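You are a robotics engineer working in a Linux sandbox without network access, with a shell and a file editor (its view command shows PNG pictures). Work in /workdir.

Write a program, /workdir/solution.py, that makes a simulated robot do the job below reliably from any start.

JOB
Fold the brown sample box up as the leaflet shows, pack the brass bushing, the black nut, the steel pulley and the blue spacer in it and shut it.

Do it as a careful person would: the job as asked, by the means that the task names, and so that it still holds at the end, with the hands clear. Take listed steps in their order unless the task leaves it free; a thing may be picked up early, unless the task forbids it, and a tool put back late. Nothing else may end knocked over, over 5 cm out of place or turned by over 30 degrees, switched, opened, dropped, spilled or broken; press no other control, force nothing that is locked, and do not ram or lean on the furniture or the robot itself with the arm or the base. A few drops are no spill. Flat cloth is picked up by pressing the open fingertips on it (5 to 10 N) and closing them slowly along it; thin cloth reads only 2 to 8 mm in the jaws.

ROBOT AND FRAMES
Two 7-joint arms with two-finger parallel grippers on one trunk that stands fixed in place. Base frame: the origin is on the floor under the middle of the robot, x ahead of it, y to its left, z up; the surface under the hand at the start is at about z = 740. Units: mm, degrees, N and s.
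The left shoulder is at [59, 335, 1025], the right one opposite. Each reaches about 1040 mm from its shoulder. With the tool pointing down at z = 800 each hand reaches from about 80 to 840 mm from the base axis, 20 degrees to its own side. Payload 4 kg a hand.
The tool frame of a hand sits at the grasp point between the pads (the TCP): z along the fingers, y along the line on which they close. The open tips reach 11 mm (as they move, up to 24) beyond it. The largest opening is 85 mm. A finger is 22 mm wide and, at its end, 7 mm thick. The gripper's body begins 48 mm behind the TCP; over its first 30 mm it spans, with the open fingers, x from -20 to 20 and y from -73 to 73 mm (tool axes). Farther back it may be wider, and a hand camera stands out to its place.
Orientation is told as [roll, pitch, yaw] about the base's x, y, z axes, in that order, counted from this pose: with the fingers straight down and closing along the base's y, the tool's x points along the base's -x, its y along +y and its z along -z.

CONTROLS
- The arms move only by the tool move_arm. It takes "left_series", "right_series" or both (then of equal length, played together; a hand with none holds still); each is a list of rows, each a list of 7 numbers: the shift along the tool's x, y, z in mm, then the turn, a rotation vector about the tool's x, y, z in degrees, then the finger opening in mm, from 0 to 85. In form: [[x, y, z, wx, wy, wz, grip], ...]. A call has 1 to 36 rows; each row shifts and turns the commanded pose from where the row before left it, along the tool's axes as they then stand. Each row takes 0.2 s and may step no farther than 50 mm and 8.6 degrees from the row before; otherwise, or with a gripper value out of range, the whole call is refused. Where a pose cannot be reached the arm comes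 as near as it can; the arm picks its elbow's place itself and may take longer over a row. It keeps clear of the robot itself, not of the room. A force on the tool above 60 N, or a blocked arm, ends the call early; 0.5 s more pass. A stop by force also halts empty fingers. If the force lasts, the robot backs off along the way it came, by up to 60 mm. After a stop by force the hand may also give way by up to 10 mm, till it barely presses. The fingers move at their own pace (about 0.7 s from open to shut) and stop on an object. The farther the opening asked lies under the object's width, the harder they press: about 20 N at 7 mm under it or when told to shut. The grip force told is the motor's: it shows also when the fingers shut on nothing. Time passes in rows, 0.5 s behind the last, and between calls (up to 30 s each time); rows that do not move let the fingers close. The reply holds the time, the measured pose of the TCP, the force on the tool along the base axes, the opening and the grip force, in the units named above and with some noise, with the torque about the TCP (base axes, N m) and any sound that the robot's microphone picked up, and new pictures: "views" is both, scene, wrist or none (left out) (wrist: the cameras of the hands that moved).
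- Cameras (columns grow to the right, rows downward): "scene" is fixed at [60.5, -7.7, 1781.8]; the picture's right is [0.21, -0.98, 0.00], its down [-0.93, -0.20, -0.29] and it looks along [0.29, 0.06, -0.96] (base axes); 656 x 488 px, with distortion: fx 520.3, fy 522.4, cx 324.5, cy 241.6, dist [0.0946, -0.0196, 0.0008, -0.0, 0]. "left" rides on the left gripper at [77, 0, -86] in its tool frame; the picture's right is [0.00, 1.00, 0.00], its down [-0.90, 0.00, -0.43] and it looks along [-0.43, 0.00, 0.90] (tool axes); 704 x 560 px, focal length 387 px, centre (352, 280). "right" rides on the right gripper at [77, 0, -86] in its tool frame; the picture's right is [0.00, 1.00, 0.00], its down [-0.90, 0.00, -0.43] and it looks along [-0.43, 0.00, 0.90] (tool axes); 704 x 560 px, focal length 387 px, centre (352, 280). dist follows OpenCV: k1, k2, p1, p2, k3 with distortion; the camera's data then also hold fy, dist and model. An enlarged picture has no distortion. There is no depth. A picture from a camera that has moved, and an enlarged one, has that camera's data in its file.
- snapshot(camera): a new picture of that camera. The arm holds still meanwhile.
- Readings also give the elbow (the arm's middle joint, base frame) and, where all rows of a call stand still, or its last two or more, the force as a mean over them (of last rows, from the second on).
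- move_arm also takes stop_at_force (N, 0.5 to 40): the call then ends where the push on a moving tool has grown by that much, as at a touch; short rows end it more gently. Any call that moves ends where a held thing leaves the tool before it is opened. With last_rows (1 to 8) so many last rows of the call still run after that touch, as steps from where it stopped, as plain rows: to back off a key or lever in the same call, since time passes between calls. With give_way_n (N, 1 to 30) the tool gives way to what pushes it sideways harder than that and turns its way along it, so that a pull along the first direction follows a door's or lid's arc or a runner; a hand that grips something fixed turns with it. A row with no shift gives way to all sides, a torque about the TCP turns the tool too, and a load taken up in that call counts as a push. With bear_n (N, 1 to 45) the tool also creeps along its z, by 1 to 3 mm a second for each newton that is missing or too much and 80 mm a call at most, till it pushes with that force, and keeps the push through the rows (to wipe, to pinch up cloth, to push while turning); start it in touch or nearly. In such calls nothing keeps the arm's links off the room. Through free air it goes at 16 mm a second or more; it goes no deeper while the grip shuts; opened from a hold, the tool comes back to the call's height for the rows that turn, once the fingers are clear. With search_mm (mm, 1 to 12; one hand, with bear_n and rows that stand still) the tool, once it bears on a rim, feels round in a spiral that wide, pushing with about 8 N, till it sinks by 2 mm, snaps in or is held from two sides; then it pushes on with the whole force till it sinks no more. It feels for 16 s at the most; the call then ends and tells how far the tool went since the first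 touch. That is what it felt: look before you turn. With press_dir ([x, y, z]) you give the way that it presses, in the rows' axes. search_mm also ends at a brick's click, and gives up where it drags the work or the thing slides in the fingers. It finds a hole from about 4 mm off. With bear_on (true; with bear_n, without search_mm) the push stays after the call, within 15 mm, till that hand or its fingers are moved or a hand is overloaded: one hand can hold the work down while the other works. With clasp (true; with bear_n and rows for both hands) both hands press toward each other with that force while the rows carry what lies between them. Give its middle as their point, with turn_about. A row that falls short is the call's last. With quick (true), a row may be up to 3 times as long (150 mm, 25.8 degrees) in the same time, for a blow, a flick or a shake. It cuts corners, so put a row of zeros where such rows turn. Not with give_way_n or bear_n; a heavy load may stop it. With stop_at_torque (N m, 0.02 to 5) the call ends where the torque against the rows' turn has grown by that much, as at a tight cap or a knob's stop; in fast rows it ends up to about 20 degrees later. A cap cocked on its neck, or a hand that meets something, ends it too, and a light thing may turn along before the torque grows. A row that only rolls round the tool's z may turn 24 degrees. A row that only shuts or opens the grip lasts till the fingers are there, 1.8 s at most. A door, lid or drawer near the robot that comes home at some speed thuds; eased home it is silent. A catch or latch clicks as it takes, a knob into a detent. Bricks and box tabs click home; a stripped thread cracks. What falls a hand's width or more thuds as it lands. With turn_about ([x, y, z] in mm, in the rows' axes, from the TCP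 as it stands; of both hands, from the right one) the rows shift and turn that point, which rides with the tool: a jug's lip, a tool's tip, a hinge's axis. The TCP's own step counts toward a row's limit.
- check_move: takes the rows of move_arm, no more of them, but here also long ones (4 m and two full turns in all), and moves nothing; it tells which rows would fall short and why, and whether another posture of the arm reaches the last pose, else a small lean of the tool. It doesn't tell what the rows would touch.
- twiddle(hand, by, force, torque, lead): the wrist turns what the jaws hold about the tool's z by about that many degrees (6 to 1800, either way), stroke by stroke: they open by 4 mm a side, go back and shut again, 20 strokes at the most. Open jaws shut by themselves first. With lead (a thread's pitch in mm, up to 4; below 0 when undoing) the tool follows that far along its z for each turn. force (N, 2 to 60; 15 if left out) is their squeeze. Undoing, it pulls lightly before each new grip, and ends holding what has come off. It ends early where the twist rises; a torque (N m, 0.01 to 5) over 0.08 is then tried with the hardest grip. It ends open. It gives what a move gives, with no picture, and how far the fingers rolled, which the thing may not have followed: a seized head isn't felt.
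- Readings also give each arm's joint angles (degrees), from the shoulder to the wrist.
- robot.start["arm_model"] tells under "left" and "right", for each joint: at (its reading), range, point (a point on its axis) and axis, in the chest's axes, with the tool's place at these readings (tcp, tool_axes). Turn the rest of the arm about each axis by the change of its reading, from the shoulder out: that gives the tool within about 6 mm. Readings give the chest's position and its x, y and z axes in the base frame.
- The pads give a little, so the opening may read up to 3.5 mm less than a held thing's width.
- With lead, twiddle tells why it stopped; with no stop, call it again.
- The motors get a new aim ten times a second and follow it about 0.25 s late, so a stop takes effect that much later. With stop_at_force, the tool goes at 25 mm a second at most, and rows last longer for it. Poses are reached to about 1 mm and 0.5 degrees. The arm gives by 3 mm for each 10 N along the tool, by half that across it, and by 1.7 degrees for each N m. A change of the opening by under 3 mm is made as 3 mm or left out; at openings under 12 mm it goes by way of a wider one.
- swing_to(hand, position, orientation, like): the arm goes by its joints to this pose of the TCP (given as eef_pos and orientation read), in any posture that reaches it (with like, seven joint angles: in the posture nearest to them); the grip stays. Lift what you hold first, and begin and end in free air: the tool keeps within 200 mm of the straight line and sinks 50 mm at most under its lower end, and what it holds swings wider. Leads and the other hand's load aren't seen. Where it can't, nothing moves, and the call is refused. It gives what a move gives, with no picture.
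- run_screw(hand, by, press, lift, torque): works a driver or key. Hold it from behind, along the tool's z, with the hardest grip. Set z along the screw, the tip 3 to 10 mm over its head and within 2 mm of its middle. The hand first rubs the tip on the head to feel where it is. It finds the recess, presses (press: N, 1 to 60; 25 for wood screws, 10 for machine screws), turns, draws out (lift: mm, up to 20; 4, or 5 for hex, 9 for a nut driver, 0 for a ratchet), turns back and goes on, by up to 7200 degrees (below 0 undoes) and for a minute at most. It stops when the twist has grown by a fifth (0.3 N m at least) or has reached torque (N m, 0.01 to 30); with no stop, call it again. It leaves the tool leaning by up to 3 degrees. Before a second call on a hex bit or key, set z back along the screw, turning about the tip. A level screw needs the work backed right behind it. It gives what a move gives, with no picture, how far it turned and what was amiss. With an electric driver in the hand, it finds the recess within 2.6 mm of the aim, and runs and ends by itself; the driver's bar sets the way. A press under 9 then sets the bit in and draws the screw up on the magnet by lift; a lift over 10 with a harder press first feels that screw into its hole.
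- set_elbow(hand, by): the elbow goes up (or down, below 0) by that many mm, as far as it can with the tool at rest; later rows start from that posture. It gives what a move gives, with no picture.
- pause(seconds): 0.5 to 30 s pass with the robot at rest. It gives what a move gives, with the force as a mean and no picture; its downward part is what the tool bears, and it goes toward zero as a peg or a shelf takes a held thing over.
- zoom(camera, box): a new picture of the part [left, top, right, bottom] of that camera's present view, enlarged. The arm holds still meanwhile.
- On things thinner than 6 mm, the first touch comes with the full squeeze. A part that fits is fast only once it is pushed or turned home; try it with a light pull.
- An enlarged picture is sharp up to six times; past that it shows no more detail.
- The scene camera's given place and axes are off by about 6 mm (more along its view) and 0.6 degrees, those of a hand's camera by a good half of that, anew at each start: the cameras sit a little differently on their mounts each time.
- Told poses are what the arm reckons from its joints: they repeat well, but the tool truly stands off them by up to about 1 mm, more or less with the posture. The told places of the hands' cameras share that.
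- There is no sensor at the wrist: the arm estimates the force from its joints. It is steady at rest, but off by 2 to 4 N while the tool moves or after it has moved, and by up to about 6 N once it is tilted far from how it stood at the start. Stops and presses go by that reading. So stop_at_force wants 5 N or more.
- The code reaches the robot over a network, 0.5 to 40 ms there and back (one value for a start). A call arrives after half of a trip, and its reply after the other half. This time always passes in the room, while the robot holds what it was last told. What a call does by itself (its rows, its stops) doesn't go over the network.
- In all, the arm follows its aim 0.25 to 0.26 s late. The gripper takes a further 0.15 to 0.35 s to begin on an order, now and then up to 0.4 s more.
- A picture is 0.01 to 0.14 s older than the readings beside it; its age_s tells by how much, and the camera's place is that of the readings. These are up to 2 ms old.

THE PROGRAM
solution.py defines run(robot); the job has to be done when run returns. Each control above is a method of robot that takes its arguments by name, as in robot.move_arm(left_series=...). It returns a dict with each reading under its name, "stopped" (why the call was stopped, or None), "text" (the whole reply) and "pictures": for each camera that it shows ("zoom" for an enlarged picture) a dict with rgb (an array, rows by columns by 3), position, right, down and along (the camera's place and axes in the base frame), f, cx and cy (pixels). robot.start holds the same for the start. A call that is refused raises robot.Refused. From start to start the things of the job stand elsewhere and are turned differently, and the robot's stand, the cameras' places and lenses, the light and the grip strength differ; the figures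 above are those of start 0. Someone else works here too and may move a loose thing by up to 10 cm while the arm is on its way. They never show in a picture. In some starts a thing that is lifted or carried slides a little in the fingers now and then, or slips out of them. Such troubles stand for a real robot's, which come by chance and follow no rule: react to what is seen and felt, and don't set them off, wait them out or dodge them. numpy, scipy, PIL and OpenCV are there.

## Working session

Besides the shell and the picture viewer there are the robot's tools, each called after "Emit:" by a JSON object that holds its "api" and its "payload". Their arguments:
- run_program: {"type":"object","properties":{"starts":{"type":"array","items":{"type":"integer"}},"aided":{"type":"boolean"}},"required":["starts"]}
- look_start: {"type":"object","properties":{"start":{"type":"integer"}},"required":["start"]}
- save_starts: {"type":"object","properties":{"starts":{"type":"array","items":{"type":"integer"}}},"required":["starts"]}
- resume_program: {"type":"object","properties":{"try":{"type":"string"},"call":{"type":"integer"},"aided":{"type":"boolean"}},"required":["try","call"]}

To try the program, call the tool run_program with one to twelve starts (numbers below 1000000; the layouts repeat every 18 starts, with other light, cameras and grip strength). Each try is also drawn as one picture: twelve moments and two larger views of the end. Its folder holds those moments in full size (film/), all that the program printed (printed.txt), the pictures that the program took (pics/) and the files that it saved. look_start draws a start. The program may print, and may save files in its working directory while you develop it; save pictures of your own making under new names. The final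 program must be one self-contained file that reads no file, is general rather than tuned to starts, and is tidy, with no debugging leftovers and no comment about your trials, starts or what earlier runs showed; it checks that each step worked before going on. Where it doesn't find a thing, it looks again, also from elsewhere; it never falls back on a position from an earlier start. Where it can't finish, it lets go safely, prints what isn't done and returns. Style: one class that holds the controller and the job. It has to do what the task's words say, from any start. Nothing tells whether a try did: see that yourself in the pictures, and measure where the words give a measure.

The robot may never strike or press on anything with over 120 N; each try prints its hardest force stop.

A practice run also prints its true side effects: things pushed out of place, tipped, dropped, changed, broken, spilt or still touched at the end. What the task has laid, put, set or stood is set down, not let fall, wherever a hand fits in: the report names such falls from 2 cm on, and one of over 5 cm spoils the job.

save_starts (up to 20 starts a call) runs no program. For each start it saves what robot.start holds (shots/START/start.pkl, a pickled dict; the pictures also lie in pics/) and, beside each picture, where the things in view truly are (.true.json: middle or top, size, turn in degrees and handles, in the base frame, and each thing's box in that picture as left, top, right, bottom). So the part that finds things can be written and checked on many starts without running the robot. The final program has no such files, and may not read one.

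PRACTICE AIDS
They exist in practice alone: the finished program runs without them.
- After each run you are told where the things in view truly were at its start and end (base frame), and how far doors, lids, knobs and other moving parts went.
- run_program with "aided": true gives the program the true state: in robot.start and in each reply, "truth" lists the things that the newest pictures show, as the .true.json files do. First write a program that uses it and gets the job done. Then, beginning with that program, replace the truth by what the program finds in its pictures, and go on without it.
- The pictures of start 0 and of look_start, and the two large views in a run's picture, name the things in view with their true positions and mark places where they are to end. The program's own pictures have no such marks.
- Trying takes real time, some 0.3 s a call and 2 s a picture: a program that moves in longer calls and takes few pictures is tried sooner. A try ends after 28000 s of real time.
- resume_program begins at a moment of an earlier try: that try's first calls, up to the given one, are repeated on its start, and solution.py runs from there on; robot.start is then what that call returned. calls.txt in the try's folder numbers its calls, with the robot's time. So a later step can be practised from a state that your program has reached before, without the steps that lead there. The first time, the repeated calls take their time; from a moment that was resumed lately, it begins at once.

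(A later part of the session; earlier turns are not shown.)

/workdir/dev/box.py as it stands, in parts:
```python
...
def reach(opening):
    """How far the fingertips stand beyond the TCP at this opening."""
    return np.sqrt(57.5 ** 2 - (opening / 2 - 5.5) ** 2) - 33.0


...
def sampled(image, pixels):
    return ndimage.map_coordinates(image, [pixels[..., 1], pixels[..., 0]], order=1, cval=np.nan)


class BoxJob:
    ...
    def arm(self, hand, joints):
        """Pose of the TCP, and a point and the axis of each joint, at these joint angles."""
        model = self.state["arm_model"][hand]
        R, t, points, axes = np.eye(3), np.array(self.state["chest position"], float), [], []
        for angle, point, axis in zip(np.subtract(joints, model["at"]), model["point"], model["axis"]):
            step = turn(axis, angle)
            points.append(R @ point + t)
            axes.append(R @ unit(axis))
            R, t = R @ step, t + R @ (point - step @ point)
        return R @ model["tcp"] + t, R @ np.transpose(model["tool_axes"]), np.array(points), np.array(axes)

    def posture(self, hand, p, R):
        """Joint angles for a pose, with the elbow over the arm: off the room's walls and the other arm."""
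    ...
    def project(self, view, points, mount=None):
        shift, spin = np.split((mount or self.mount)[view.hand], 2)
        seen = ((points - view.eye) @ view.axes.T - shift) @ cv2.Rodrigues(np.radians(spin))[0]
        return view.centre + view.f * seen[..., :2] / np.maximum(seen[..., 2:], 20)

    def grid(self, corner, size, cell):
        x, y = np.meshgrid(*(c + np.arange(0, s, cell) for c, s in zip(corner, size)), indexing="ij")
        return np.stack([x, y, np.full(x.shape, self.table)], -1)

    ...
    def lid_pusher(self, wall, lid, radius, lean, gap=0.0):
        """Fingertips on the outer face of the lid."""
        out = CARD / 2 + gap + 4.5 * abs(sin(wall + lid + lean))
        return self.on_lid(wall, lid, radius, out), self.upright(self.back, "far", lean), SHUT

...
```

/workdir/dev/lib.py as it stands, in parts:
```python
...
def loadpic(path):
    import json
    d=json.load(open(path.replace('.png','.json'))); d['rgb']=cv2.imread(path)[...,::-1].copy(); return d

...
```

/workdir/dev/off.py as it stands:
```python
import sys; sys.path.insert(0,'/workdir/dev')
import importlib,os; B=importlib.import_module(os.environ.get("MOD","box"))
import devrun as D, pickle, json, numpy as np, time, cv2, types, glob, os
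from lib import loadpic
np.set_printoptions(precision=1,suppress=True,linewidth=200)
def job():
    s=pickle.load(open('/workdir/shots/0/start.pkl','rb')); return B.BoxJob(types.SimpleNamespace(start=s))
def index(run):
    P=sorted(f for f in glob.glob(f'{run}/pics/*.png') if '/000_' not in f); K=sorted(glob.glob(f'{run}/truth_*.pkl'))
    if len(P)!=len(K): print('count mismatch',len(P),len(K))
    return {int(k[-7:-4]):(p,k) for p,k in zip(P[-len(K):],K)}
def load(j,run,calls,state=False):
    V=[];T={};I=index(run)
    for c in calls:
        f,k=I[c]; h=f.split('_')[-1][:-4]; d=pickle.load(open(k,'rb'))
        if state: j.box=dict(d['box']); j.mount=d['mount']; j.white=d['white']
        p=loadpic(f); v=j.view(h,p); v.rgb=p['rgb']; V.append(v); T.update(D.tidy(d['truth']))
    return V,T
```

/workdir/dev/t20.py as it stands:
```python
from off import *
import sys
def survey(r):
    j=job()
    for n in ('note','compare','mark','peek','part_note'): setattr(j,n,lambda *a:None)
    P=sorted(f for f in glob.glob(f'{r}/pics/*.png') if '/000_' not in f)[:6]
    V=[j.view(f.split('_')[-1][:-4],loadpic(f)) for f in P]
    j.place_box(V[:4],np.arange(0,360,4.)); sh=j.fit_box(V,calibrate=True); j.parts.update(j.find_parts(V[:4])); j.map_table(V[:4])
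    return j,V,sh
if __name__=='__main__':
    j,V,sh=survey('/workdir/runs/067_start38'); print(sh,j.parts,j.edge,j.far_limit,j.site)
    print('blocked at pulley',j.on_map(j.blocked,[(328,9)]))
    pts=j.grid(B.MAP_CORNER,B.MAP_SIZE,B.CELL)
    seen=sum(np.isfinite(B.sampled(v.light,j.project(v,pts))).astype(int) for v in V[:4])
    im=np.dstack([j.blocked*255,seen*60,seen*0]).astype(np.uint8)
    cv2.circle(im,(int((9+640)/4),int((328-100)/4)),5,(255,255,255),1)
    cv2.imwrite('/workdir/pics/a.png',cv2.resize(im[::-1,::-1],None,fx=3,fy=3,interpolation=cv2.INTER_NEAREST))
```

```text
truly, at the start (base frame, mm): brown sample box middle [414.0, 45.0, 741.0], turned -178.0 degrees; brass bushing middle [615.0, 244.0, 750.0], turned 145.0 degrees; brown sample box inside top [414.0, 43.0, 743.0], turned -178.0 degrees; black nut middle [607.0, 132.0, 748.0], turned -98.0 degrees; blue spacer middle [400.0, -359.0, 749.0], turned 98.0 degrees; brown sample box lid flap middle [422.0, -242.0, 741.0], turned to 0.0 degrees (shut 90.0, open 0.0); brown sample box left lid wing middle [515.0, -152.0, 741.0], turned to 0.0 degrees (shut 90.0, open 0.0); brown sample box lid middle [419.0, -151.0, 741.0], turned to 0.0 degrees (shut 90.0, open 0.0); brown sample box right lid wing middle [324.0, -157.0, 741.0], turned to 0.0 degrees (shut 90.0, open 0.0); brown sample box wall top middle [411.0, 173.0, 741.0], turned to -0.0 degrees (shut 90.0, open 0.0); brown sample box front wall middle [411.0, 146.0, 741.0], turned to -0.0 degrees (shut 90.0, open 0.0); brown sample box inner wall middle [410.0, 200.0, 741.0], turned to 0.0 degrees (shut 90.0, open 0.0); brown sample box left back ear middle [522.0, -53.0, 741.0], turned to 0.0 degrees (shut 90.0, open 0.0); brown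 sample box back wall middle [417.0, -56.0, 741.0], turned to -0.0 degrees (shut 90.0, open 0.0); brown sample box left front ear middle [517.0, 150.0, 741.0], turned to -0.0 degrees (shut 90.0, open 0.0); brown sample box right front ear middle [306.0, 144.0, 741.0], turned to -0.0 degrees (shut 90.0, open 0.0)
truly, at the end (base frame, mm): brown sample box wall top middle [436.0, 108.0, 790.0], turned to 86.5 degrees (shut 90.0, open 0.0); brown sample box lid flap middle [436.0, 100.0, 772.0], turned to 87.7 degrees (shut 90.0, open 0.0); brown sample box front wall middle [436.0, 111.0, 766.0], turned to 89.4 degrees (shut 90.0, open 0.0); brown sample box inner wall middle [436.0, 104.0, 766.0], turned to 92.6 degrees (shut 90.0, open 0.0); brown sample box lid middle [438.0, 27.0, 790.0], turned to 91.8 degrees (shut 90.0, open 0.0); brown sample box right lid wing middle [362.0, 29.0, 772.0], turned to 93.2 degrees (shut 90.0, open 0.0); brown sample box right side middle [356.0, 32.0, 766.0], turned to 90.0 degrees (shut 90.0, open 0.0); brown sample box left lid wing middle [513.0, 32.0, 772.0], turned to 94.4 degrees (shut 90.0, open 0.0); brown sample box left side middle [519.0, 36.0, 766.0], turned to 90.1 degrees (shut 90.0, open 0.0); brown sample box back wall middle [440.0, -43.0, 766.0], turned to 87.4 degrees (shut 90.0, open 0.0); leaflet middle [747.0, -17.0, 873.0], turned -91.0 degrees
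truly, parts that move: brown sample box lid flap turns from 90 (shut) to 0 (open) degrees: 0 at the start, 0 to 141.6 on the way, 87.7 at the end; brown sample box left lid wing turns from 90 (shut) to 0 (open) degrees: 0 at the start, 0 to 160.3 on the way, 94.4 at the end; brown sample box lid turns from 90 (shut) to 0 (open) degrees: 0 at the start, -0.1 to 91.8 on the way, 91.8 at the end; brown sample box right lid wing turns from 90 (shut) to 0 (open) degrees: 0 at the start, 0 to 158.3 on the way, 93.2 at the end; brown sample box wall top turns from 90 (shut) to 0 (open) degrees: -0 at the start, -0 to 97 on the way, 86.5 at the end; brown sample box front wall turns from 90 (shut) to 0 (open) degrees: -0 at the start, -0 to 90.7 on the way, 89.4 at the end; brown sample box inner wall turns from 90 (shut) to 0 (open) degrees: 0 at the start, -0.7 to 101.4 on the way, 92.6 at the end; brown sample box left back ear turns from 90 (shut) to 0 (open) degrees: 0 at the start, -74.8 to 161.4 on the way, 90.9 at the end
The box is folded, packed and shut.

start 67: the program ran to its end; ended at 1285 s after 558 calls; force stops 0; side effects: none; picture: runs/076_start67/film.png
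truly, at the start (base frame, mm): brown sample box middle [380.0, 199.0, 741.0], turned -178.0 degrees; brass bushing middle [550.0, 431.0, 750.0], turned -100.0 degrees; brown sample box inside top [380.0, 197.0, 743.0], turned -178.0 degrees; black nut middle [462.0, 398.0, 748.0], turned 174.0 degrees; blue spacer middle [453.0, -282.0, 749.0], turned -88.0 degrees; brown sample box left lid wing middle [481.0, 2.0, 741.0], turned to 0.0 degrees (shut 90.0, open 0.0); brown sample box lid flap middle [388.0, -88.0, 741.0], turned to 0.0 degrees (shut 90.0, open 0.0); brown sample box lid middle [386.0, 3.0, 741.0], turned to 0.0 degrees (shut 90.0, open 0.0); brown sample box left back ear middle [488.0, 102.0, 741.0], turned to 0.0 degrees (shut 90.0, open 0.0); brown sample box back wall middle [383.0, 98.0, 741.0], turned to -0.0 degrees (shut 90.0, open 0.0); brown sample box right lid wing middle [290.0, -3.0, 741.0], turned to 0.0 degrees (shut 90.0, open 0.0); leaflet middle [659.0, 148.0, 873.0], turned -93.0 degrees; brown sample box right back ear middle [277.0, 96.0, 741.0], turned to 0.0 degrees (shut 90.0, open 0.0); brown sample box inner wall middle [376.0, 354.0, 741.0], turned to 0.0 degrees (shut 90.0, open 0.0); brown sample box left front ear middle [483.0, 304.0, 741.0], turned to -0.0 degrees (shut 90.0, open 0.0); brown sample box left side middle [486.0, 202.0, 741.0], turned to -0.0 degrees (shut 90.0, open 0.0)
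truly, at the end (base frame, mm): brown sample box wall top middle [345.0, 113.0, 790.0], turned to 85.7 degrees (shut 90.0, open 0.0); brown sample box lid flap middle [345.0, 104.0, 770.0], turned to 87.3 degrees (shut 90.0, open 0.0); brown sample box front wall middle [345.0, 116.0, 766.0], turned to 89.4 degrees (shut 90.0, open 0.0); brown sample box inner wall middle [345.0, 109.0, 766.0], turned to 93.4 degrees (shut 90.0, open 0.0); brown sample box lid middle [347.0, 32.0, 790.0], turned to 92.4 degrees (shut 90.0, open 0.0); brown sample box right lid wing middle [271.0, 33.0, 771.0], turned to 93.4 degrees (shut 90.0, open 0.0); brown sample box right side middle [266.0, 37.0, 766.0], turned to 90.4 degrees (shut 90.0, open 0.0); brown sample box left lid wing middle [422.0, 37.0, 771.0], turned to 94.6 degrees (shut 90.0, open 0.0); brown sample box left side middle [428.0, 41.0, 766.0], turned to 90.4 degrees (shut 90.0, open 0.0); brown sample box right back ear middle [295.0, -35.0, 765.0], turned to 90.8 degrees (shut 90.0, open 0.0); brown sample box back wall middle [349.0, -39.0, 766.0], turned to 87.4 degrees (shut 90.0, open 0.0); black hose plug middle [314.0, -499.0, 748.0], turned 180.0 degrees; red hose plug middle [270.0, -499.0, 748.0], turned 180.0 degrees; blue hose plug middle [358.0, -499.0, 748.0], turned 180.0 degrees; green hose plug middle [402.0, -499.0, 748.0], turned 180.0 degrees; leaflet middle [659.0, 148.0, 873.0], turned -93.0 degrees
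truly, parts that move: brown sample box left lid wing turns from 90 (shut) to 0 (open) degrees: 0 at the start, 0 to 160.8 on the way, 94.6 at the end; brown sample box lid flap turns from 90 (shut) to 0 (open) degrees: 0 at the start, 0 to 142.9 on the way, 87.3 at the end; brown sample box lid turns from 90 (shut) to 0 (open) degrees: 0 at the start, -0.2 to 92.4 on the way, 92.4 at the end; brown sample box left back ear turns from 90 (shut) to 0 (open) degrees: 0 at the start, -75.6 to 159.5 on the way, 90.8 at the end; brown sample box back wall turns from 90 (shut) to 0 (open) degrees: -0 at the start, -0.1 to 91 on the way, 87.4 at the end; brown sample box right lid wing turns from 90 (shut) to 0 (open) degrees: 0 at the start, 0 to 158.7 on the way, 93.4 at the end; brown sample box right back ear turns from 90 (shut) to 0 (open) degrees: 0 at the start, -78 to 159.2 on the way, 90.8 at the end; brown sample box inner wall turns from 90 (shut) to 0 (open) degrees: 0 at the start, -0.6 to 108.1 on the way, 93.4 at the end
Interrupted while setting the steel pulley aside: the steel pulley is not in the fingers
The box is folded, packed and shut.

start 68: the program ran to its end; ended at 1179 s after 509 calls; force stops 0; side effects: none; picture: runs/076_start68/film.png
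truly, at the start (base frame, mm): brown sample box middle [499.0, -65.0, 741.0], turned 17.0 degrees; brass bushing middle [579.0, 277.0, 750.0], turned -112.0 degrees; brown sample box inside top [498.0, -63.0, 743.0], turned 17.0 degrees; black nut middle [429.0, 333.0, 748.0], turned -174.0 degrees; steel pulley middle [613.0, -265.0, 749.0], turned -92.0 degrees; blue spacer middle [750.0, -359.0, 749.0], turned 153.0 degrees; brown sample box inner wall middle [545.0, -213.0, 741.0], turned to 0.0 degrees (shut 90.0, open 0.0); brown sample box right lid wing middle [530.0, 154.0, 741.0], turned to 0.0 degrees (shut 90.0, open 0.0); brown sample box wall top middle [537.0, -187.0, 741.0], turned to -0.0 degrees (shut 90.0, open 0.0); brown sample box lid flap middle [412.0, 209.0, 741.0], turned to 0.0 degrees (shut 90.0, open 0.0); brown sample box front wall middle [529.0, -161.0, 741.0], turned to -0.0 degrees (shut 90.0, open 0.0); brown sample box lid middle [440.0, 122.0, 741.0], turned to 0.0 degrees (shut 90.0, open 0.0); brown sample box left front ear middle [429.0, -194.0, 741.0], turned to -0.0 degrees (shut 90.0, open 0.0); brown sample box right back ear middle [569.0, 62.0, 741.0], turned to 0.0 degrees (shut 90.0, open 0.0); brown sample box right front ear middle [630.0, -131.0, 741.0], turned to -0.0 degrees (shut 90.0, open 0.0); brown sample box back wall middle [468.0, 31.0, 741.0], turned to -0.0 degrees (shut 90.0, open 0.0)
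truly, at the end (base frame, mm): brown sample box inside top [482.0, -38.0, 743.0], turned 1.0 degrees; brown sample box wall top middle [483.0, -113.0, 790.0], turned to 88.3 degrees (shut 90.0, open 0.0); brown sample box lid flap middle [483.0, -105.0, 770.0], turned to 87.3 degrees (shut 90.0, open 0.0); brown sample box front wall middle [483.0, -116.0, 766.0], turned to 89.4 degrees (shut 90.0, open 0.0); brown sample box inner wall middle [483.0, -109.0, 766.0], turned to 90.8 degrees (shut 90.0, open 0.0); brown sample box lid middle [482.0, -33.0, 789.0], turned to 92.4 degrees (shut 90.0, open 0.0); brown sample box left lid wing middle [405.0, -37.0, 771.0], turned to 92.2 degrees (shut 90.0, open 0.0); brown sample box left side middle [400.0, -41.0, 766.0], turned to 90.4 degrees (shut 90.0, open 0.0); brown sample box right lid wing middle [557.0, -35.0, 771.0], turned to 94.5 degrees (shut 90.0, open 0.0); brown sample box right side middle [563.0, -39.0, 766.0], turned to 90.4 degrees (shut 90.0, open 0.0); brown sample box back wall middle [481.0, 38.0, 766.0], turned to 87.6 degrees (shut 90.0, open 0.0)
truly, parts that move: brown sample box inner wall turns from 90 (shut) to 0 (open) degrees: 0 at the start, -0.9 to 99.4 on the way, 90.8 at the end; brown sample box right lid wing turns from 90 (shut) to 0 (open) degrees: 0 at the start, 0 to 160.5 on the way, 94.5 at the end; brown sample box wall top turns from 90 (shut) to 0 (open) degrees: -0 at the start, -0 to 97.6 on the way, 88.3 at the end; brown sample box lid flap turns from 90 (shut) to 0 (open) degrees: 0 at the start, 0 to 141.6 on the way, 87.3 at the end; brown sample box front wall turns from 90 (shut) to 0 (open) degrees: -0 at the start, -0 to 90.7 on the way, 89.4 at the end;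 brown sample box lid turns from 90 (shut) to 0 (open) degrees: 0 at the start, -0.1 to 92.4 on the way, 92.4 at the end; brown sample box left front ear turns from 90 (shut) to 0 (open) degrees: -0 at the start, -78.1 to 157.4 on the way, 89.6 at the end; brown sample box right back ear turns from 90 (shut) to 0 (open) degrees: 0 at the start, -73.3 to 161 on the way, 93.3 at the end
Interrupted while setting the steel pulley aside: the steel pulley is not in the fingers
The box is folded, packed and shut.

start 69: the program ran to its end; ended at 1125 s after 468 calls; force stops 0; side effects: none; picture: runs/076_start69/film.png
truly, at the start (base frame, mm): brown sample box middle [482.0, 12.0, 741.0], turned -179.0 degrees; brass bushing middle [529.0, 275.0, 750.0], turned 60.0 degrees; brown sample box inside top [482.0, 10.0, 743.0], turned -179.0 degrees; black nut middle [406.0, 284.0, 748.0], turned -50.0 degrees; steel pulley middle [311.0, -339.0, 749.0], turned 165.0 degrees; blue spacer middle [532.0, -352.0, 749.0], turned 38.0 degrees; brown sample box lid middle [486.0, -184.0, 741.0], turned to 0.0 degrees (shut 90.0, open 0.0); brown sample box left lid wing middle [581.0, -185.0, 741.0], turned to 0.0 degrees (shut 90.0, open 0.0); brown sample box lid flap middle [488.0, -275.0, 741.0], turned to 0.0 degrees (shut 90.0, open 0.0); brown sample box back wall middle [484.0, -89.0, 741.0], turned to -0.0 degrees (shut 90.0, open 0.0); brown sample box right lid wing middle [391.0, -190.0, 741.0], turned to 0.0 degrees (shut 90.0, open 0.0); brown sample box left back ear middle [589.0, -86.0, 741.0], turned to 0.0 degrees (shut 90.0, open 0.0); brown sample box right back ear middle [378.0, -91.0, 741.0], turned to 0.0 degrees (shut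 90.0, open 0.0); brown sample box inner wall middle [478.0, 167.0, 741.0], turned to 0.0 degrees (shut 90.0, open 0.0); brown sample box wall top middle [479.0, 140.0, 741.0], turned to -0.0 degrees (shut 90.0, open 0.0); brown sample box front wall middle [479.0, 113.0, 741.0], turned to -0.0 degrees (shut 90.0, open 0.0)
truly, at the end (base frame, mm): brown sample box wall top middle [395.0, 111.0, 790.0], turned to 88.0 degrees (shut 90.0, open 0.0); brown sample box lid flap middle [395.0, 103.0, 771.0], turned to 87.5 degrees (shut 90.0, open 0.0); brown sample box front wall middle [395.0, 115.0, 766.0], turned to 89.4 degrees (shut 90.0, open 0.0); brown sample box inner wall middle [395.0, 107.0, 766.0], turned to 91.1 degrees (shut 90.0, open 0.0); brown sample box lid middle [396.0, 31.0, 790.0], turned to 92.1 degrees (shut 90.0, open 0.0); brown sample box right lid wing middle [320.0, 32.0, 772.0], turned to 91.7 degrees (shut 90.0, open 0.0); brown sample box right side middle [315.0, 36.0, 766.0], turned to 90.2 degrees (shut 90.0, open 0.0); brown sample box left lid wing middle [472.0, 35.0, 772.0], turned to 94.1 degrees (shut 90.0, open 0.0); brown sample box left side middle [478.0, 39.0, 766.0], turned to 90.2 degrees (shut 90.0, open 0.0); brown sample box back wall middle [398.0, -40.0, 766.0], turned to 87.4 degrees (shut 90.0, open 0.0); leaflet middle [721.0, 32.0, 873.0], turned -84.0 degrees
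truly, parts that move: brown sample box lid turns from 90 (shut) to 0 (open) degrees: 0 at the start, -0.1 to 92.2 on the way, 92.1 at the end; brown sample box left lid wing turns from 90 (shut) to 0 (open) degrees: 0 at the start, 0 to 160 on the way, 94.1 at the end; brown sample box lid flap turns from 90 (shut) to 0 (open) degrees: 0 at the start, 0 to 140.3 on the way, 87.5 at the end; brown sample box back wall turns from 90 (shut) to 0 (open) degrees: -0 at the start, -0 to 91.2 on the way, 87.4 at the end; brown sample box right lid wing turns from 90 (shut) to 0 (open) degrees: 0 at the start, 0 to 155.8 on the way, 91.7 at the end; brown sample box left back ear turns from 90 (shut) to 0 (open) degrees: 0 at the start, -75 to 161 on the way, 91 at the end; brown sample box right back ear turns from 90 (shut) to 0 (open) degrees: 0 at the start, -78.9 to 161.5 on the way, 90.8 at the end; brown sample box inner wall turns from 90 (shut) to 0 (open) degrees: 0 at the start, -0.8 to 102 on the way, 91.1 at the end
The box is folded, packed and shut.

start 70: the program ran to its end; ended at 1237 s after 530 calls; force stops 0; side effects: none; picture: runs/076_start70/film.png
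truly, at the start (base frame, mm): brown sample box middle [407.0, -123.0, 741.0], turned -144.0 degrees; brass bushing middle [519.0, 238.0, 750.0], turned 55.0 degrees; brown sample box inside top [408.0, -125.0, 743.0], turned -144.0 degrees; black nut middle [451.0, 287.0, 748.0], turned 3.0 degrees; steel pulley middle [512.0, -468.0, 749.0], turned 180.0 degrees; blue spacer middle [324.0, -360.0, 749.0], turned -114.0 degrees; brown sample box right lid wing middle [447.0, -341.0, 741.0], turned to 0.0 degrees (shut 90.0, open 0.0); brown sample box lid flap middle [576.0, -356.0, 741.0], turned to 0.0 degrees (shut 90.0, open 0.0); brown sample box lid middle [522.0, -282.0, 741.0], turned to 0.0 degrees (shut 90.0, open 0.0); brown sample box left front ear middle [432.0, 22.0, 741.0], turned to -0.0 degrees (shut 90.0, open 0.0); brown sample box right back ear middle [380.0, -266.0, 741.0], turned to 0.0 degrees (shut 90.0, open 0.0); brown sample box back wall middle [466.0, -205.0, 741.0], turned to -0.0 degrees (shut 90.0, open 0.0); brown sample box left lid wing middle [601.0, -229.0, 741.0], turned to 0.0 degrees (shut 90.0, open 0.0); brown sample box left side middle [493.0, -61.0, 741.0], turned to -0.0 degrees (shut 90.0, open 0.0); brown sample box wall top middle [332.0, -20.0, 741.0], turned to -0.0 degrees (shut 90.0, open 0.0); brown sample box inner wall middle [316.0, 2.0, 741.0], turned to 0.0 degrees (shut 90.0, open 0.0)
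truly, at the end (base frame, mm): brown sample box wall top middle [430.0, 107.0, 790.0], turned to 86.7 degrees (shut 90.0, open 0.0); brown sample box lid flap middle [431.0, 99.0, 772.0], turned to 87.8 degrees (shut 90.0, open 0.0); brown sample box front wall middle [430.0, 111.0, 766.0], turned to 89.4 degrees (shut 90.0, open 0.0); brown sample box inner wall middle [431.0, 104.0, 766.0], turned to 92.4 degrees (shut 90.0, open 0.0); brown sample box lid middle [434.0, 27.0, 791.0], turned to 91.7 degrees (shut 90.0, open 0.0); brown sample box right lid wing middle [358.0, 26.0, 772.0], turned to 91.6 degrees (shut 90.0, open 0.0); brown sample box right side middle [353.0, 30.0, 766.0], turned to 90.2 degrees (shut 90.0, open 0.0); brown sample box left lid wing middle [510.0, 34.0, 772.0], turned to 93.4 degrees (shut 90.0, open 0.0); brown sample box left side middle [515.0, 38.0, 766.0], turned to 90.2 degrees (shut 90.0, open 0.0); brown sample box back wall middle [438.0, -44.0, 766.0], turned to 87.4 degrees (shut 90.0, open 0.0)
truly, parts that move: brown sample box right lid wing turns from 90 (shut) to 0 (open) degrees: 0 at the start, 0 to 155.7 on the way, 91.6 at the end; brown sample box lid flap turns from 90 (shut) to 0 (open) degrees: 0 at the start, 0 to 141.1 on the way, 87.8 at the end; brown sample box lid turns from 90 (shut) to 0 (open) degrees: 0 at the start, -0.2 to 91.8 on the way, 91.7 at the end; brown sample box left front ear turns from 90 (shut) to 0 (open) degrees: -0 at the start, -73.8 to 156.9 on the way, 89.6 at the end; brown sample box right back ear turns from 90 (shut) to 0 (open) degrees: 0 at the start, -77.8 to 160.9 on the way, 90.7 at the end; brown sample box back wall turns from 90 (shut) to 0 (open) degrees: -0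 at the start, -0.2 to 91.1 on the way, 87.4 at the end; brown sample box left lid wing turns from 90 (shut) to 0 (open) degrees: 0 at the start, 0 to 158.7 on the way, 93.4 at the end; brown sample box left side turns from 90 (shut) to 0 (open) degrees: -0 at the start, -0 to 159.4 on the way, 90.2 at the end
Interrupted while setting the black nut aside: the black nut is not in the fingers
The box is folded, packed and shut.

start 71: the program ran to its end; ended at 1251 s after 539 calls; force stops 0; side effects: none; picture: runs/076_start71/film.png
truly, at the start (base frame, mm): brown sample box middle [509.0, -28.0, 741.0], turned -5.0 degrees; brass bushing middle [431.0, 341.0, 750.0], turned -6.0 degrees; brown sample box inside top [509.0, -27.0, 743.0], turned -5.0 degrees; black nut middle [720.0, 322.0, 748.0], turned 85.0 degrees; steel pulley middle [591.0, -392.0, 749.0], turned -105.0 degrees; blue spacer middle [752.0, -218.0, 749.0], turned -139.0 degrees; brown sample box lid middle [526.0, 167.0, 741.0], turned to 0.0 degrees (shut 90.0, open 0.0); brown sample box lid flap middle [534.0, 258.0, 741.0], turned to 0.0 degrees (shut 90.0, open 0.0); brown sample box left lid wing middle [431.0, 179.0, 741.0], turned to 0.0 degrees (shut 90.0, open 0.0); brown sample box right lid wing middle [621.0, 162.0, 741.0], turned to 0.0 degrees (shut 90.0, open 0.0); brown sample box back wall middle [518.0, 72.0, 741.0], turned to -0.0 degrees (shut 90.0, open 0.0); brown sample box left back ear middle [413.0, 81.0, 741.0], turned to 0.0 degrees (shut 90.0, open 0.0); brown sample box left front ear middle [395.0, -121.0, 741.0], turned to -0.0 degrees (shut 90.0, open 0.0); brown sample box right back ear middle [623.0, 62.0, 741.0], turned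 to 0.0 degrees (shut 90.0, open 0.0); brown sample box wall top middle [497.0, -156.0, 741.0], turned to -0.0 degrees (shut 90.0, open 0.0); brown sample box front wall middle [500.0, -129.0, 741.0], turned to -0.0 degrees (shut 90.0, open 0.0)
truly, at the end (base frame, mm): brown sample box wall top middle [540.0, -112.0, 790.0], turned to 87.9 degrees (shut 90.0, open 0.0); brown sample box lid flap middle [540.0, -103.0, 770.0], turned to 87.0 degrees (shut 90.0, open 0.0); brown sample box front wall middle [540.0, -115.0, 766.0], turned to 89.4 degrees (shut 90.0, open 0.0); brown sample box inner wall middle [540.0, -108.0, 766.0], turned to 91.2 degrees (shut 90.0, open 0.0); brown sample box lid middle [543.0, -31.0, 789.0], turned to 92.6 degrees (shut 90.0, open 0.0); brown sample box left lid wing middle [466.0, -31.0, 771.0], turned to 91.6 degrees (shut 90.0, open 0.0); brown sample box left side middle [461.0, -35.0, 766.0], turned to 90.3 degrees (shut 90.0, open 0.0); brown sample box right lid wing middle [618.0, -37.0, 771.0], turned to 94.3 degrees (shut 90.0, open 0.0); brown sample box right side middle [624.0, -41.0, 766.0], turned to 90.1 degrees (shut 90.0, open 0.0); brown sample box back wall middle [545.0, 40.0, 766.0], turned to 87.5 degrees (shut 90.0, open 0.0)
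truly, parts that move: brown sample box lid turns from 90 (shut) to 0 (open) degrees: 0 at the start, -0.1 to 92.7 on the way, 92.6 at the end; brown sample box lid flap turns from 90 (shut) to 0 (open) degrees: 0 at the start, 0 to 141.5 on the way, 87 at the end; brown sample box left lid wing turns from 90 (shut) to 0 (open) degrees: 0 at the start, 0 to 155.6 on the way, 91.6 at the end; brown sample box right lid wing turns from 90 (shut) to 0 (open) degrees: 0 at the start, 0 to 160.3 on the way, 94.3 at the end; brown sample box back wall turns from 90 (shut) to 0 (open) degrees: -0 at the start, -0.1 to 91.3 on the way, 87.5 at the end; brown sample box left back ear turns from 90 (shut) to 0 (open) degrees: 0 at the start, -77.2 to 166.3 on the way, 92.8 at the end; brown sample box left front ear turns from 90 (shut) to 0 (open) degrees: -0 at the start, -77.2 to 160.2 on the way, 89.6 at the end; brown sample box right back ear turns from 90 (shut) to 0 (open) degrees: 0 at the start, -74.3 to 158.5 on the way, 91.3 at the end
Interrupted while packing part 4: the blue spacer is not in the fingers
The box is folded, packed and shut.
```

```bash
cd /workdir
cat > dev/ends.py <<'E'
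import sys,glob,cv2,numpy as np,json
T=[]
for r in sorted(glob.glob(f'/workdir/runs/{sys.argv[1]}_start*'),key=lambda r:int(r.split('start')[1])):
    P=sorted(glob.glob(r+'/pics/*.png')); front='left' if P[-3].endswith('right.png') else 'right'
    row=[]
    for grp in (P[-5:-3],P[-2:]):
        im=cv2.imread([p for p in grp if front in p][0]); f=im.astype(float)+1
        m=((f[...,2]-f[...,0])/(f[...,2]+f[...,0])>np.median((f[...,2]-f[...,0])/(f[...,2]+f[...,0]))+.1)&(f[...,2]>60)
        n,l,st,c=cv2.connectedComponentsWithStats(m[:340].astype(np.uint8)); k=1+st[1:,4].argmax(); x,y,w,h=st[k,:4]
        cx=x+w-110 if front=='right' else x+110; cx=int(np.clip(cx,120,584)); cy=int(np.clip(y+h/2,120,400))
        row.append(im[cy-120:cy+120,cx-120:cx+120].copy())
    t=np.hstack(row); cv2.putText(t,r.split('start')[1],(4,18),0,.6,(0,0,255),2); T.append(t)
while len(T)%3: T.append(T[0]*0)
cv2.imwrite('/workdir/pics/a.png',np.vstack([np.hstack(T[i:i+3]) for i in range(0,len(T),3)]))
E
python dev/ends.py 076; python - <<'E'
import json,glob
for f in glob.glob('/workdir/shots/15/pics/*.true.json'):
    d=json.load(open(f)); d=d if isinstance(d,list) else d.get('things',d)
    print([ (t['name'],t.get('centre')) for t in d if 'leaf' in t['name']])
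E
```

```text
[('leaflet', [721.0, 32.0, 873.0])]
[('leaflet', [721.0, 32.0, 873.0])]
[('leaflet', [721.0, 32.0, 873.0])]
```

View /workdir/pics/a.png

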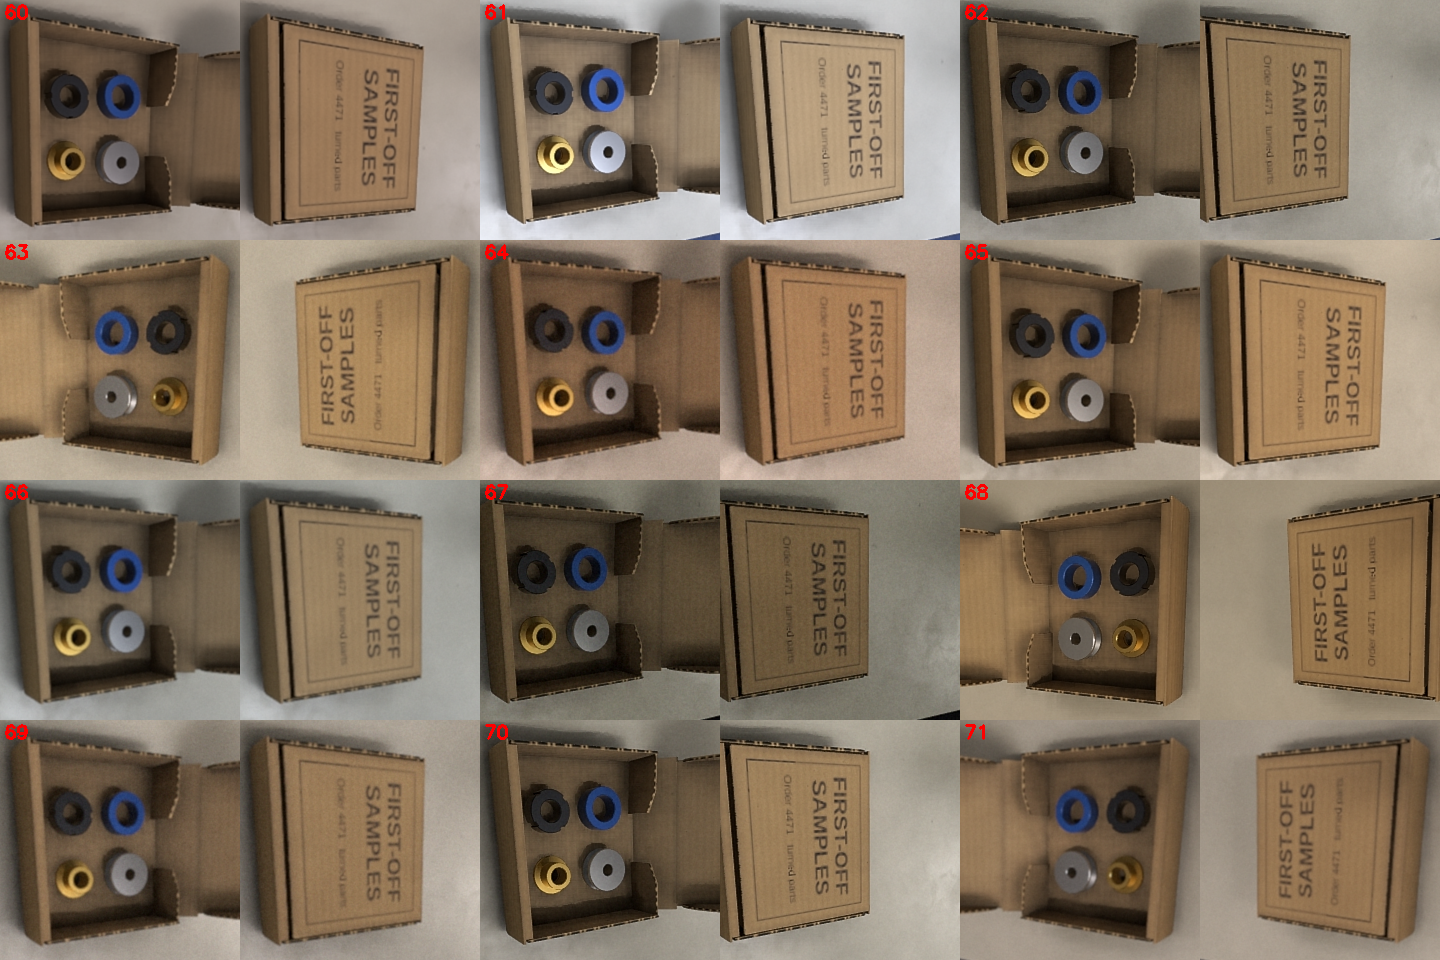

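```bash
cd /workdir/dev; cat > t24.py <<'E'
from t20 import *
R={}
for r in sorted(glob.glob('/workdir/runs/0[67][678]_start*')):
    n=int(r.split('start')[1])
    if r.split('/')[-1][:3] in('067','068','076'): R[n%18]=r
for n in sorted(R):
    j,V,sh=survey(R[n]); pts=j.grid(B.MAP_CORNER,B.MAP_SIZE,B.CELL)
    v=V[0]; g=j.grid((j.edge+60,400),(120,500),4); px=j.project(v,g)
    L=np.nanmedian(B.sampled(v.light,px),0); W=np.nanmedian(B.sampled(v.warmth,px),0); d=np.abs(np.log(L[2:]/L[:-2]))+3*np.abs(W[2:]-W[:-2])
    k=np.nonzero(d>0.12)[0]
    leaf=[t['centre'] for f in glob.glob(f'/workdir/shots/{n}/pics/*.true.json') for t in (lambda d:d if isinstance(d,list) else d.get('things'))(json.load(open(f))) if 'leaf' in t['name']][:1]
    print(n,j.back,'edge',j.edge,'far',j.far_limit,'site',j.site['x'],'left end',g[0,k[:1]+1,1],leaf)
for x in (346,430,520):
    j.box.update(x=x,y=-40,yaw=0); j.front,j.back='right','left'
    for nm,p in (('start',j.lid_pusher(38,6,170,65,10)),('push',j.lid_pusher(42,6,120,55)),('up',j.lid_pusher(90,6,70,55))):
        t,Rm,o=p; q=j.posture('left',t-Rm[:,2]*B.reach(o),Rm); print(x,nm,t,j.arm('left',q)[2][[3,5,6]].round().tolist())
E
python t24.py 2>&1 | grep -v Warn | grep -v nanmedian
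```

```text
0 right edge 192.0 far 580.0 site 378.0 left end [] [[690.0, 98.0, 873.0]]
1 right edge 244.0 far 656.0 site 430.0 left end [] []
2 right edge 196.0 far 548.0 site 346.0 left end [] [[656.0, 48.0, 873.0]]
3 left edge 244.0 far 676.0 site 430.0 left end [404.] []
4 right edge 196.0 far 596.0 site 394.0 left end [] []
5 right edge 344.0 far 640.0 site 438.0 left end [] []
6 right edge 196.0 far 628.0 site 426.0 left end [] [[734.0, 22.0, 873.0]]
7 right edge 292.0 far 612.0 site 410.0 left end [] []
8 right edge 240.0 far 588.0 site 386.0 left end [] []
9 left edge 292.0 far 704.0 site 462.0 left end [] []
10 right edge 292.0 far 660.0 site 458.0 left end [] []
11 right edge 296.0 far 648.0 site 446.0 left end [] []
12 right edge 244.0 far 640.0 site 430.0 left end [] []
13 right edge 196.0 far 544.0 site 342.0 left end [] []
14 left edge 292.0 far 710.0 site 462.0 left end [] []
15 right edge 192.0 far 596.0 site 394.0 left end [] [[721.0, 32.0, 873.0]]
16 right edge 244.0 far 704.0 site 430.0 left end [] []
17 left edge 392.0 far 710.0 site 508.0 left end [] []
346 start [346.  207.6 878. ] [[367.0, 386.0, 1308.0], [346.0, 510.0, 1019.0], [346.0, 358.0, 948.0]]
346 push [346.  156.9 859. ] [[324.0, 346.0, 1353.0], [346.0, 430.0, 1050.0], [346.0, 293.0, 954.0]]
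346 up [346.   33.  859.6] [[307.0, 281.0, 1362.0], [346.0, 306.0, 1051.0], [346.0, 169.0, 955.0]]
430 start [430.  207.6 878. ] [[374.0, 381.0, 1300.0], [430.0, 510.0, 1019.0], [430.0, 358.0, 948.0]]
430 push [430.  156.9 859. ] [[340.0, 342.0, 1339.0], [430.0, 430.0, 1050.0], [430.0, 293.0, 954.0]]
430 up [430.   33.  859.6] [[327.0, 281.0, 1347.0], [430.0, 306.0, 1051.0], [430.0, 169.0, 955.0]]
520 start [520.  207.6 878. ] [[394.0, 379.0, 1276.0], [520.0, 510.0, 1019.0], [520.0, 358.0, 948.0]]
520 push [520.  156.9 859. ] [[368.0, 340.0, 1311.0], [520.0, 430.0, 1050.0], [520.0, 293.0, 954.0]]
520 up [520.   33.  859.6] [[357.0, 280.0, 1319.0], [520.0, 306.0, 1051.0], [520.0, 169.0, 955.0]]
```

```bash
cd /workdir/dev; cat > t25.py <<'E'
from off import *
j=job(); T=[]
for n in range(18):
    f=sorted(glob.glob(f'/workdir/shots/{n}/pics/*scene.png'))[0]; p=loadpic(f)
    g=j.grid((100,300),(800,600),4); A=np.array([p['right'],p['down'],p['along']]); s=(g-p['position'])@A.T
    px=cv2.projectPoints(s.reshape(-1,1,3),np.zeros(3),np.zeros(3),np.array([[p['f'],0,p['cx']],[0,p.get('fy',p['f']),p['cy']],[0,0,1.]]),np.array(p.get('dist',[0]*5),float))[0].reshape(*g.shape[:2],2).astype(np.float32)
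    im=cv2.remap(p['rgb'][...,::-1].copy(),px[...,0],px[...,1],1)[::-1,::-1].copy()
    for y in (500,600,700): cv2.line(im,(150-(y-300)//4,0),(150-(y-300)//4,12),(0,0,255),1)
    cv2.putText(im,str(n),(2,190),0,.5,(0,0,255),2); T.append(im)
cv2.imwrite('/workdir/pics/a.png',np.vstack([np.hstack(T[:9]),np.hstack(T[9:])]))
E
python t25.py
```

```text
(no output)
```

View /workdir/pics/a.png

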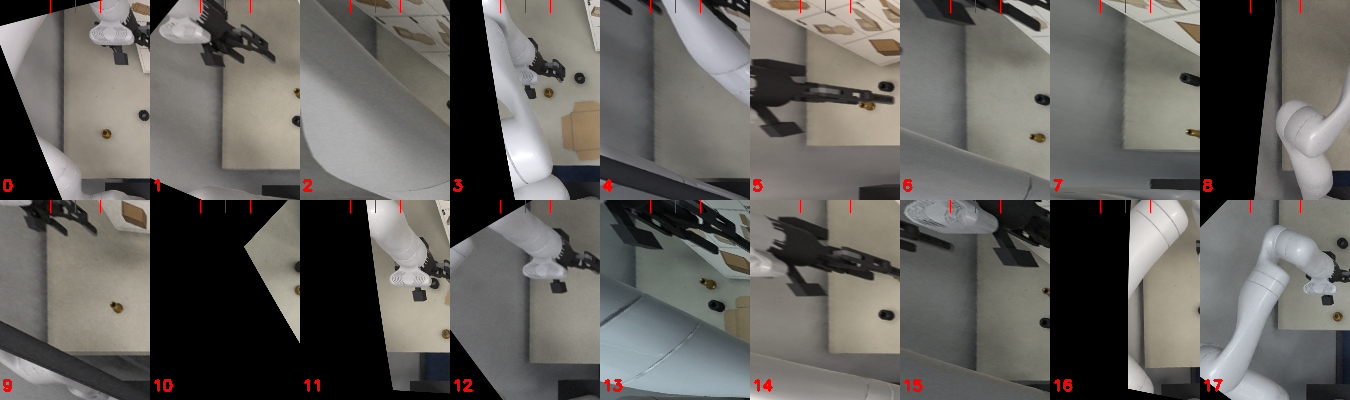

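```bash
cd /workdir && md5sum solution.py && wc -l solution.py && python -m py_compile solution.py && echo compiled && grep -n -i -E "open\(|pickle|np\.load|imread|imwrite|truth|trial|start [0-9]|debug|TODO" solution.py | head -20
```

```text
f1ee731756c17dcddfa2b2a7ca739a7f  solution.py
1169 solution.py
compiled
```

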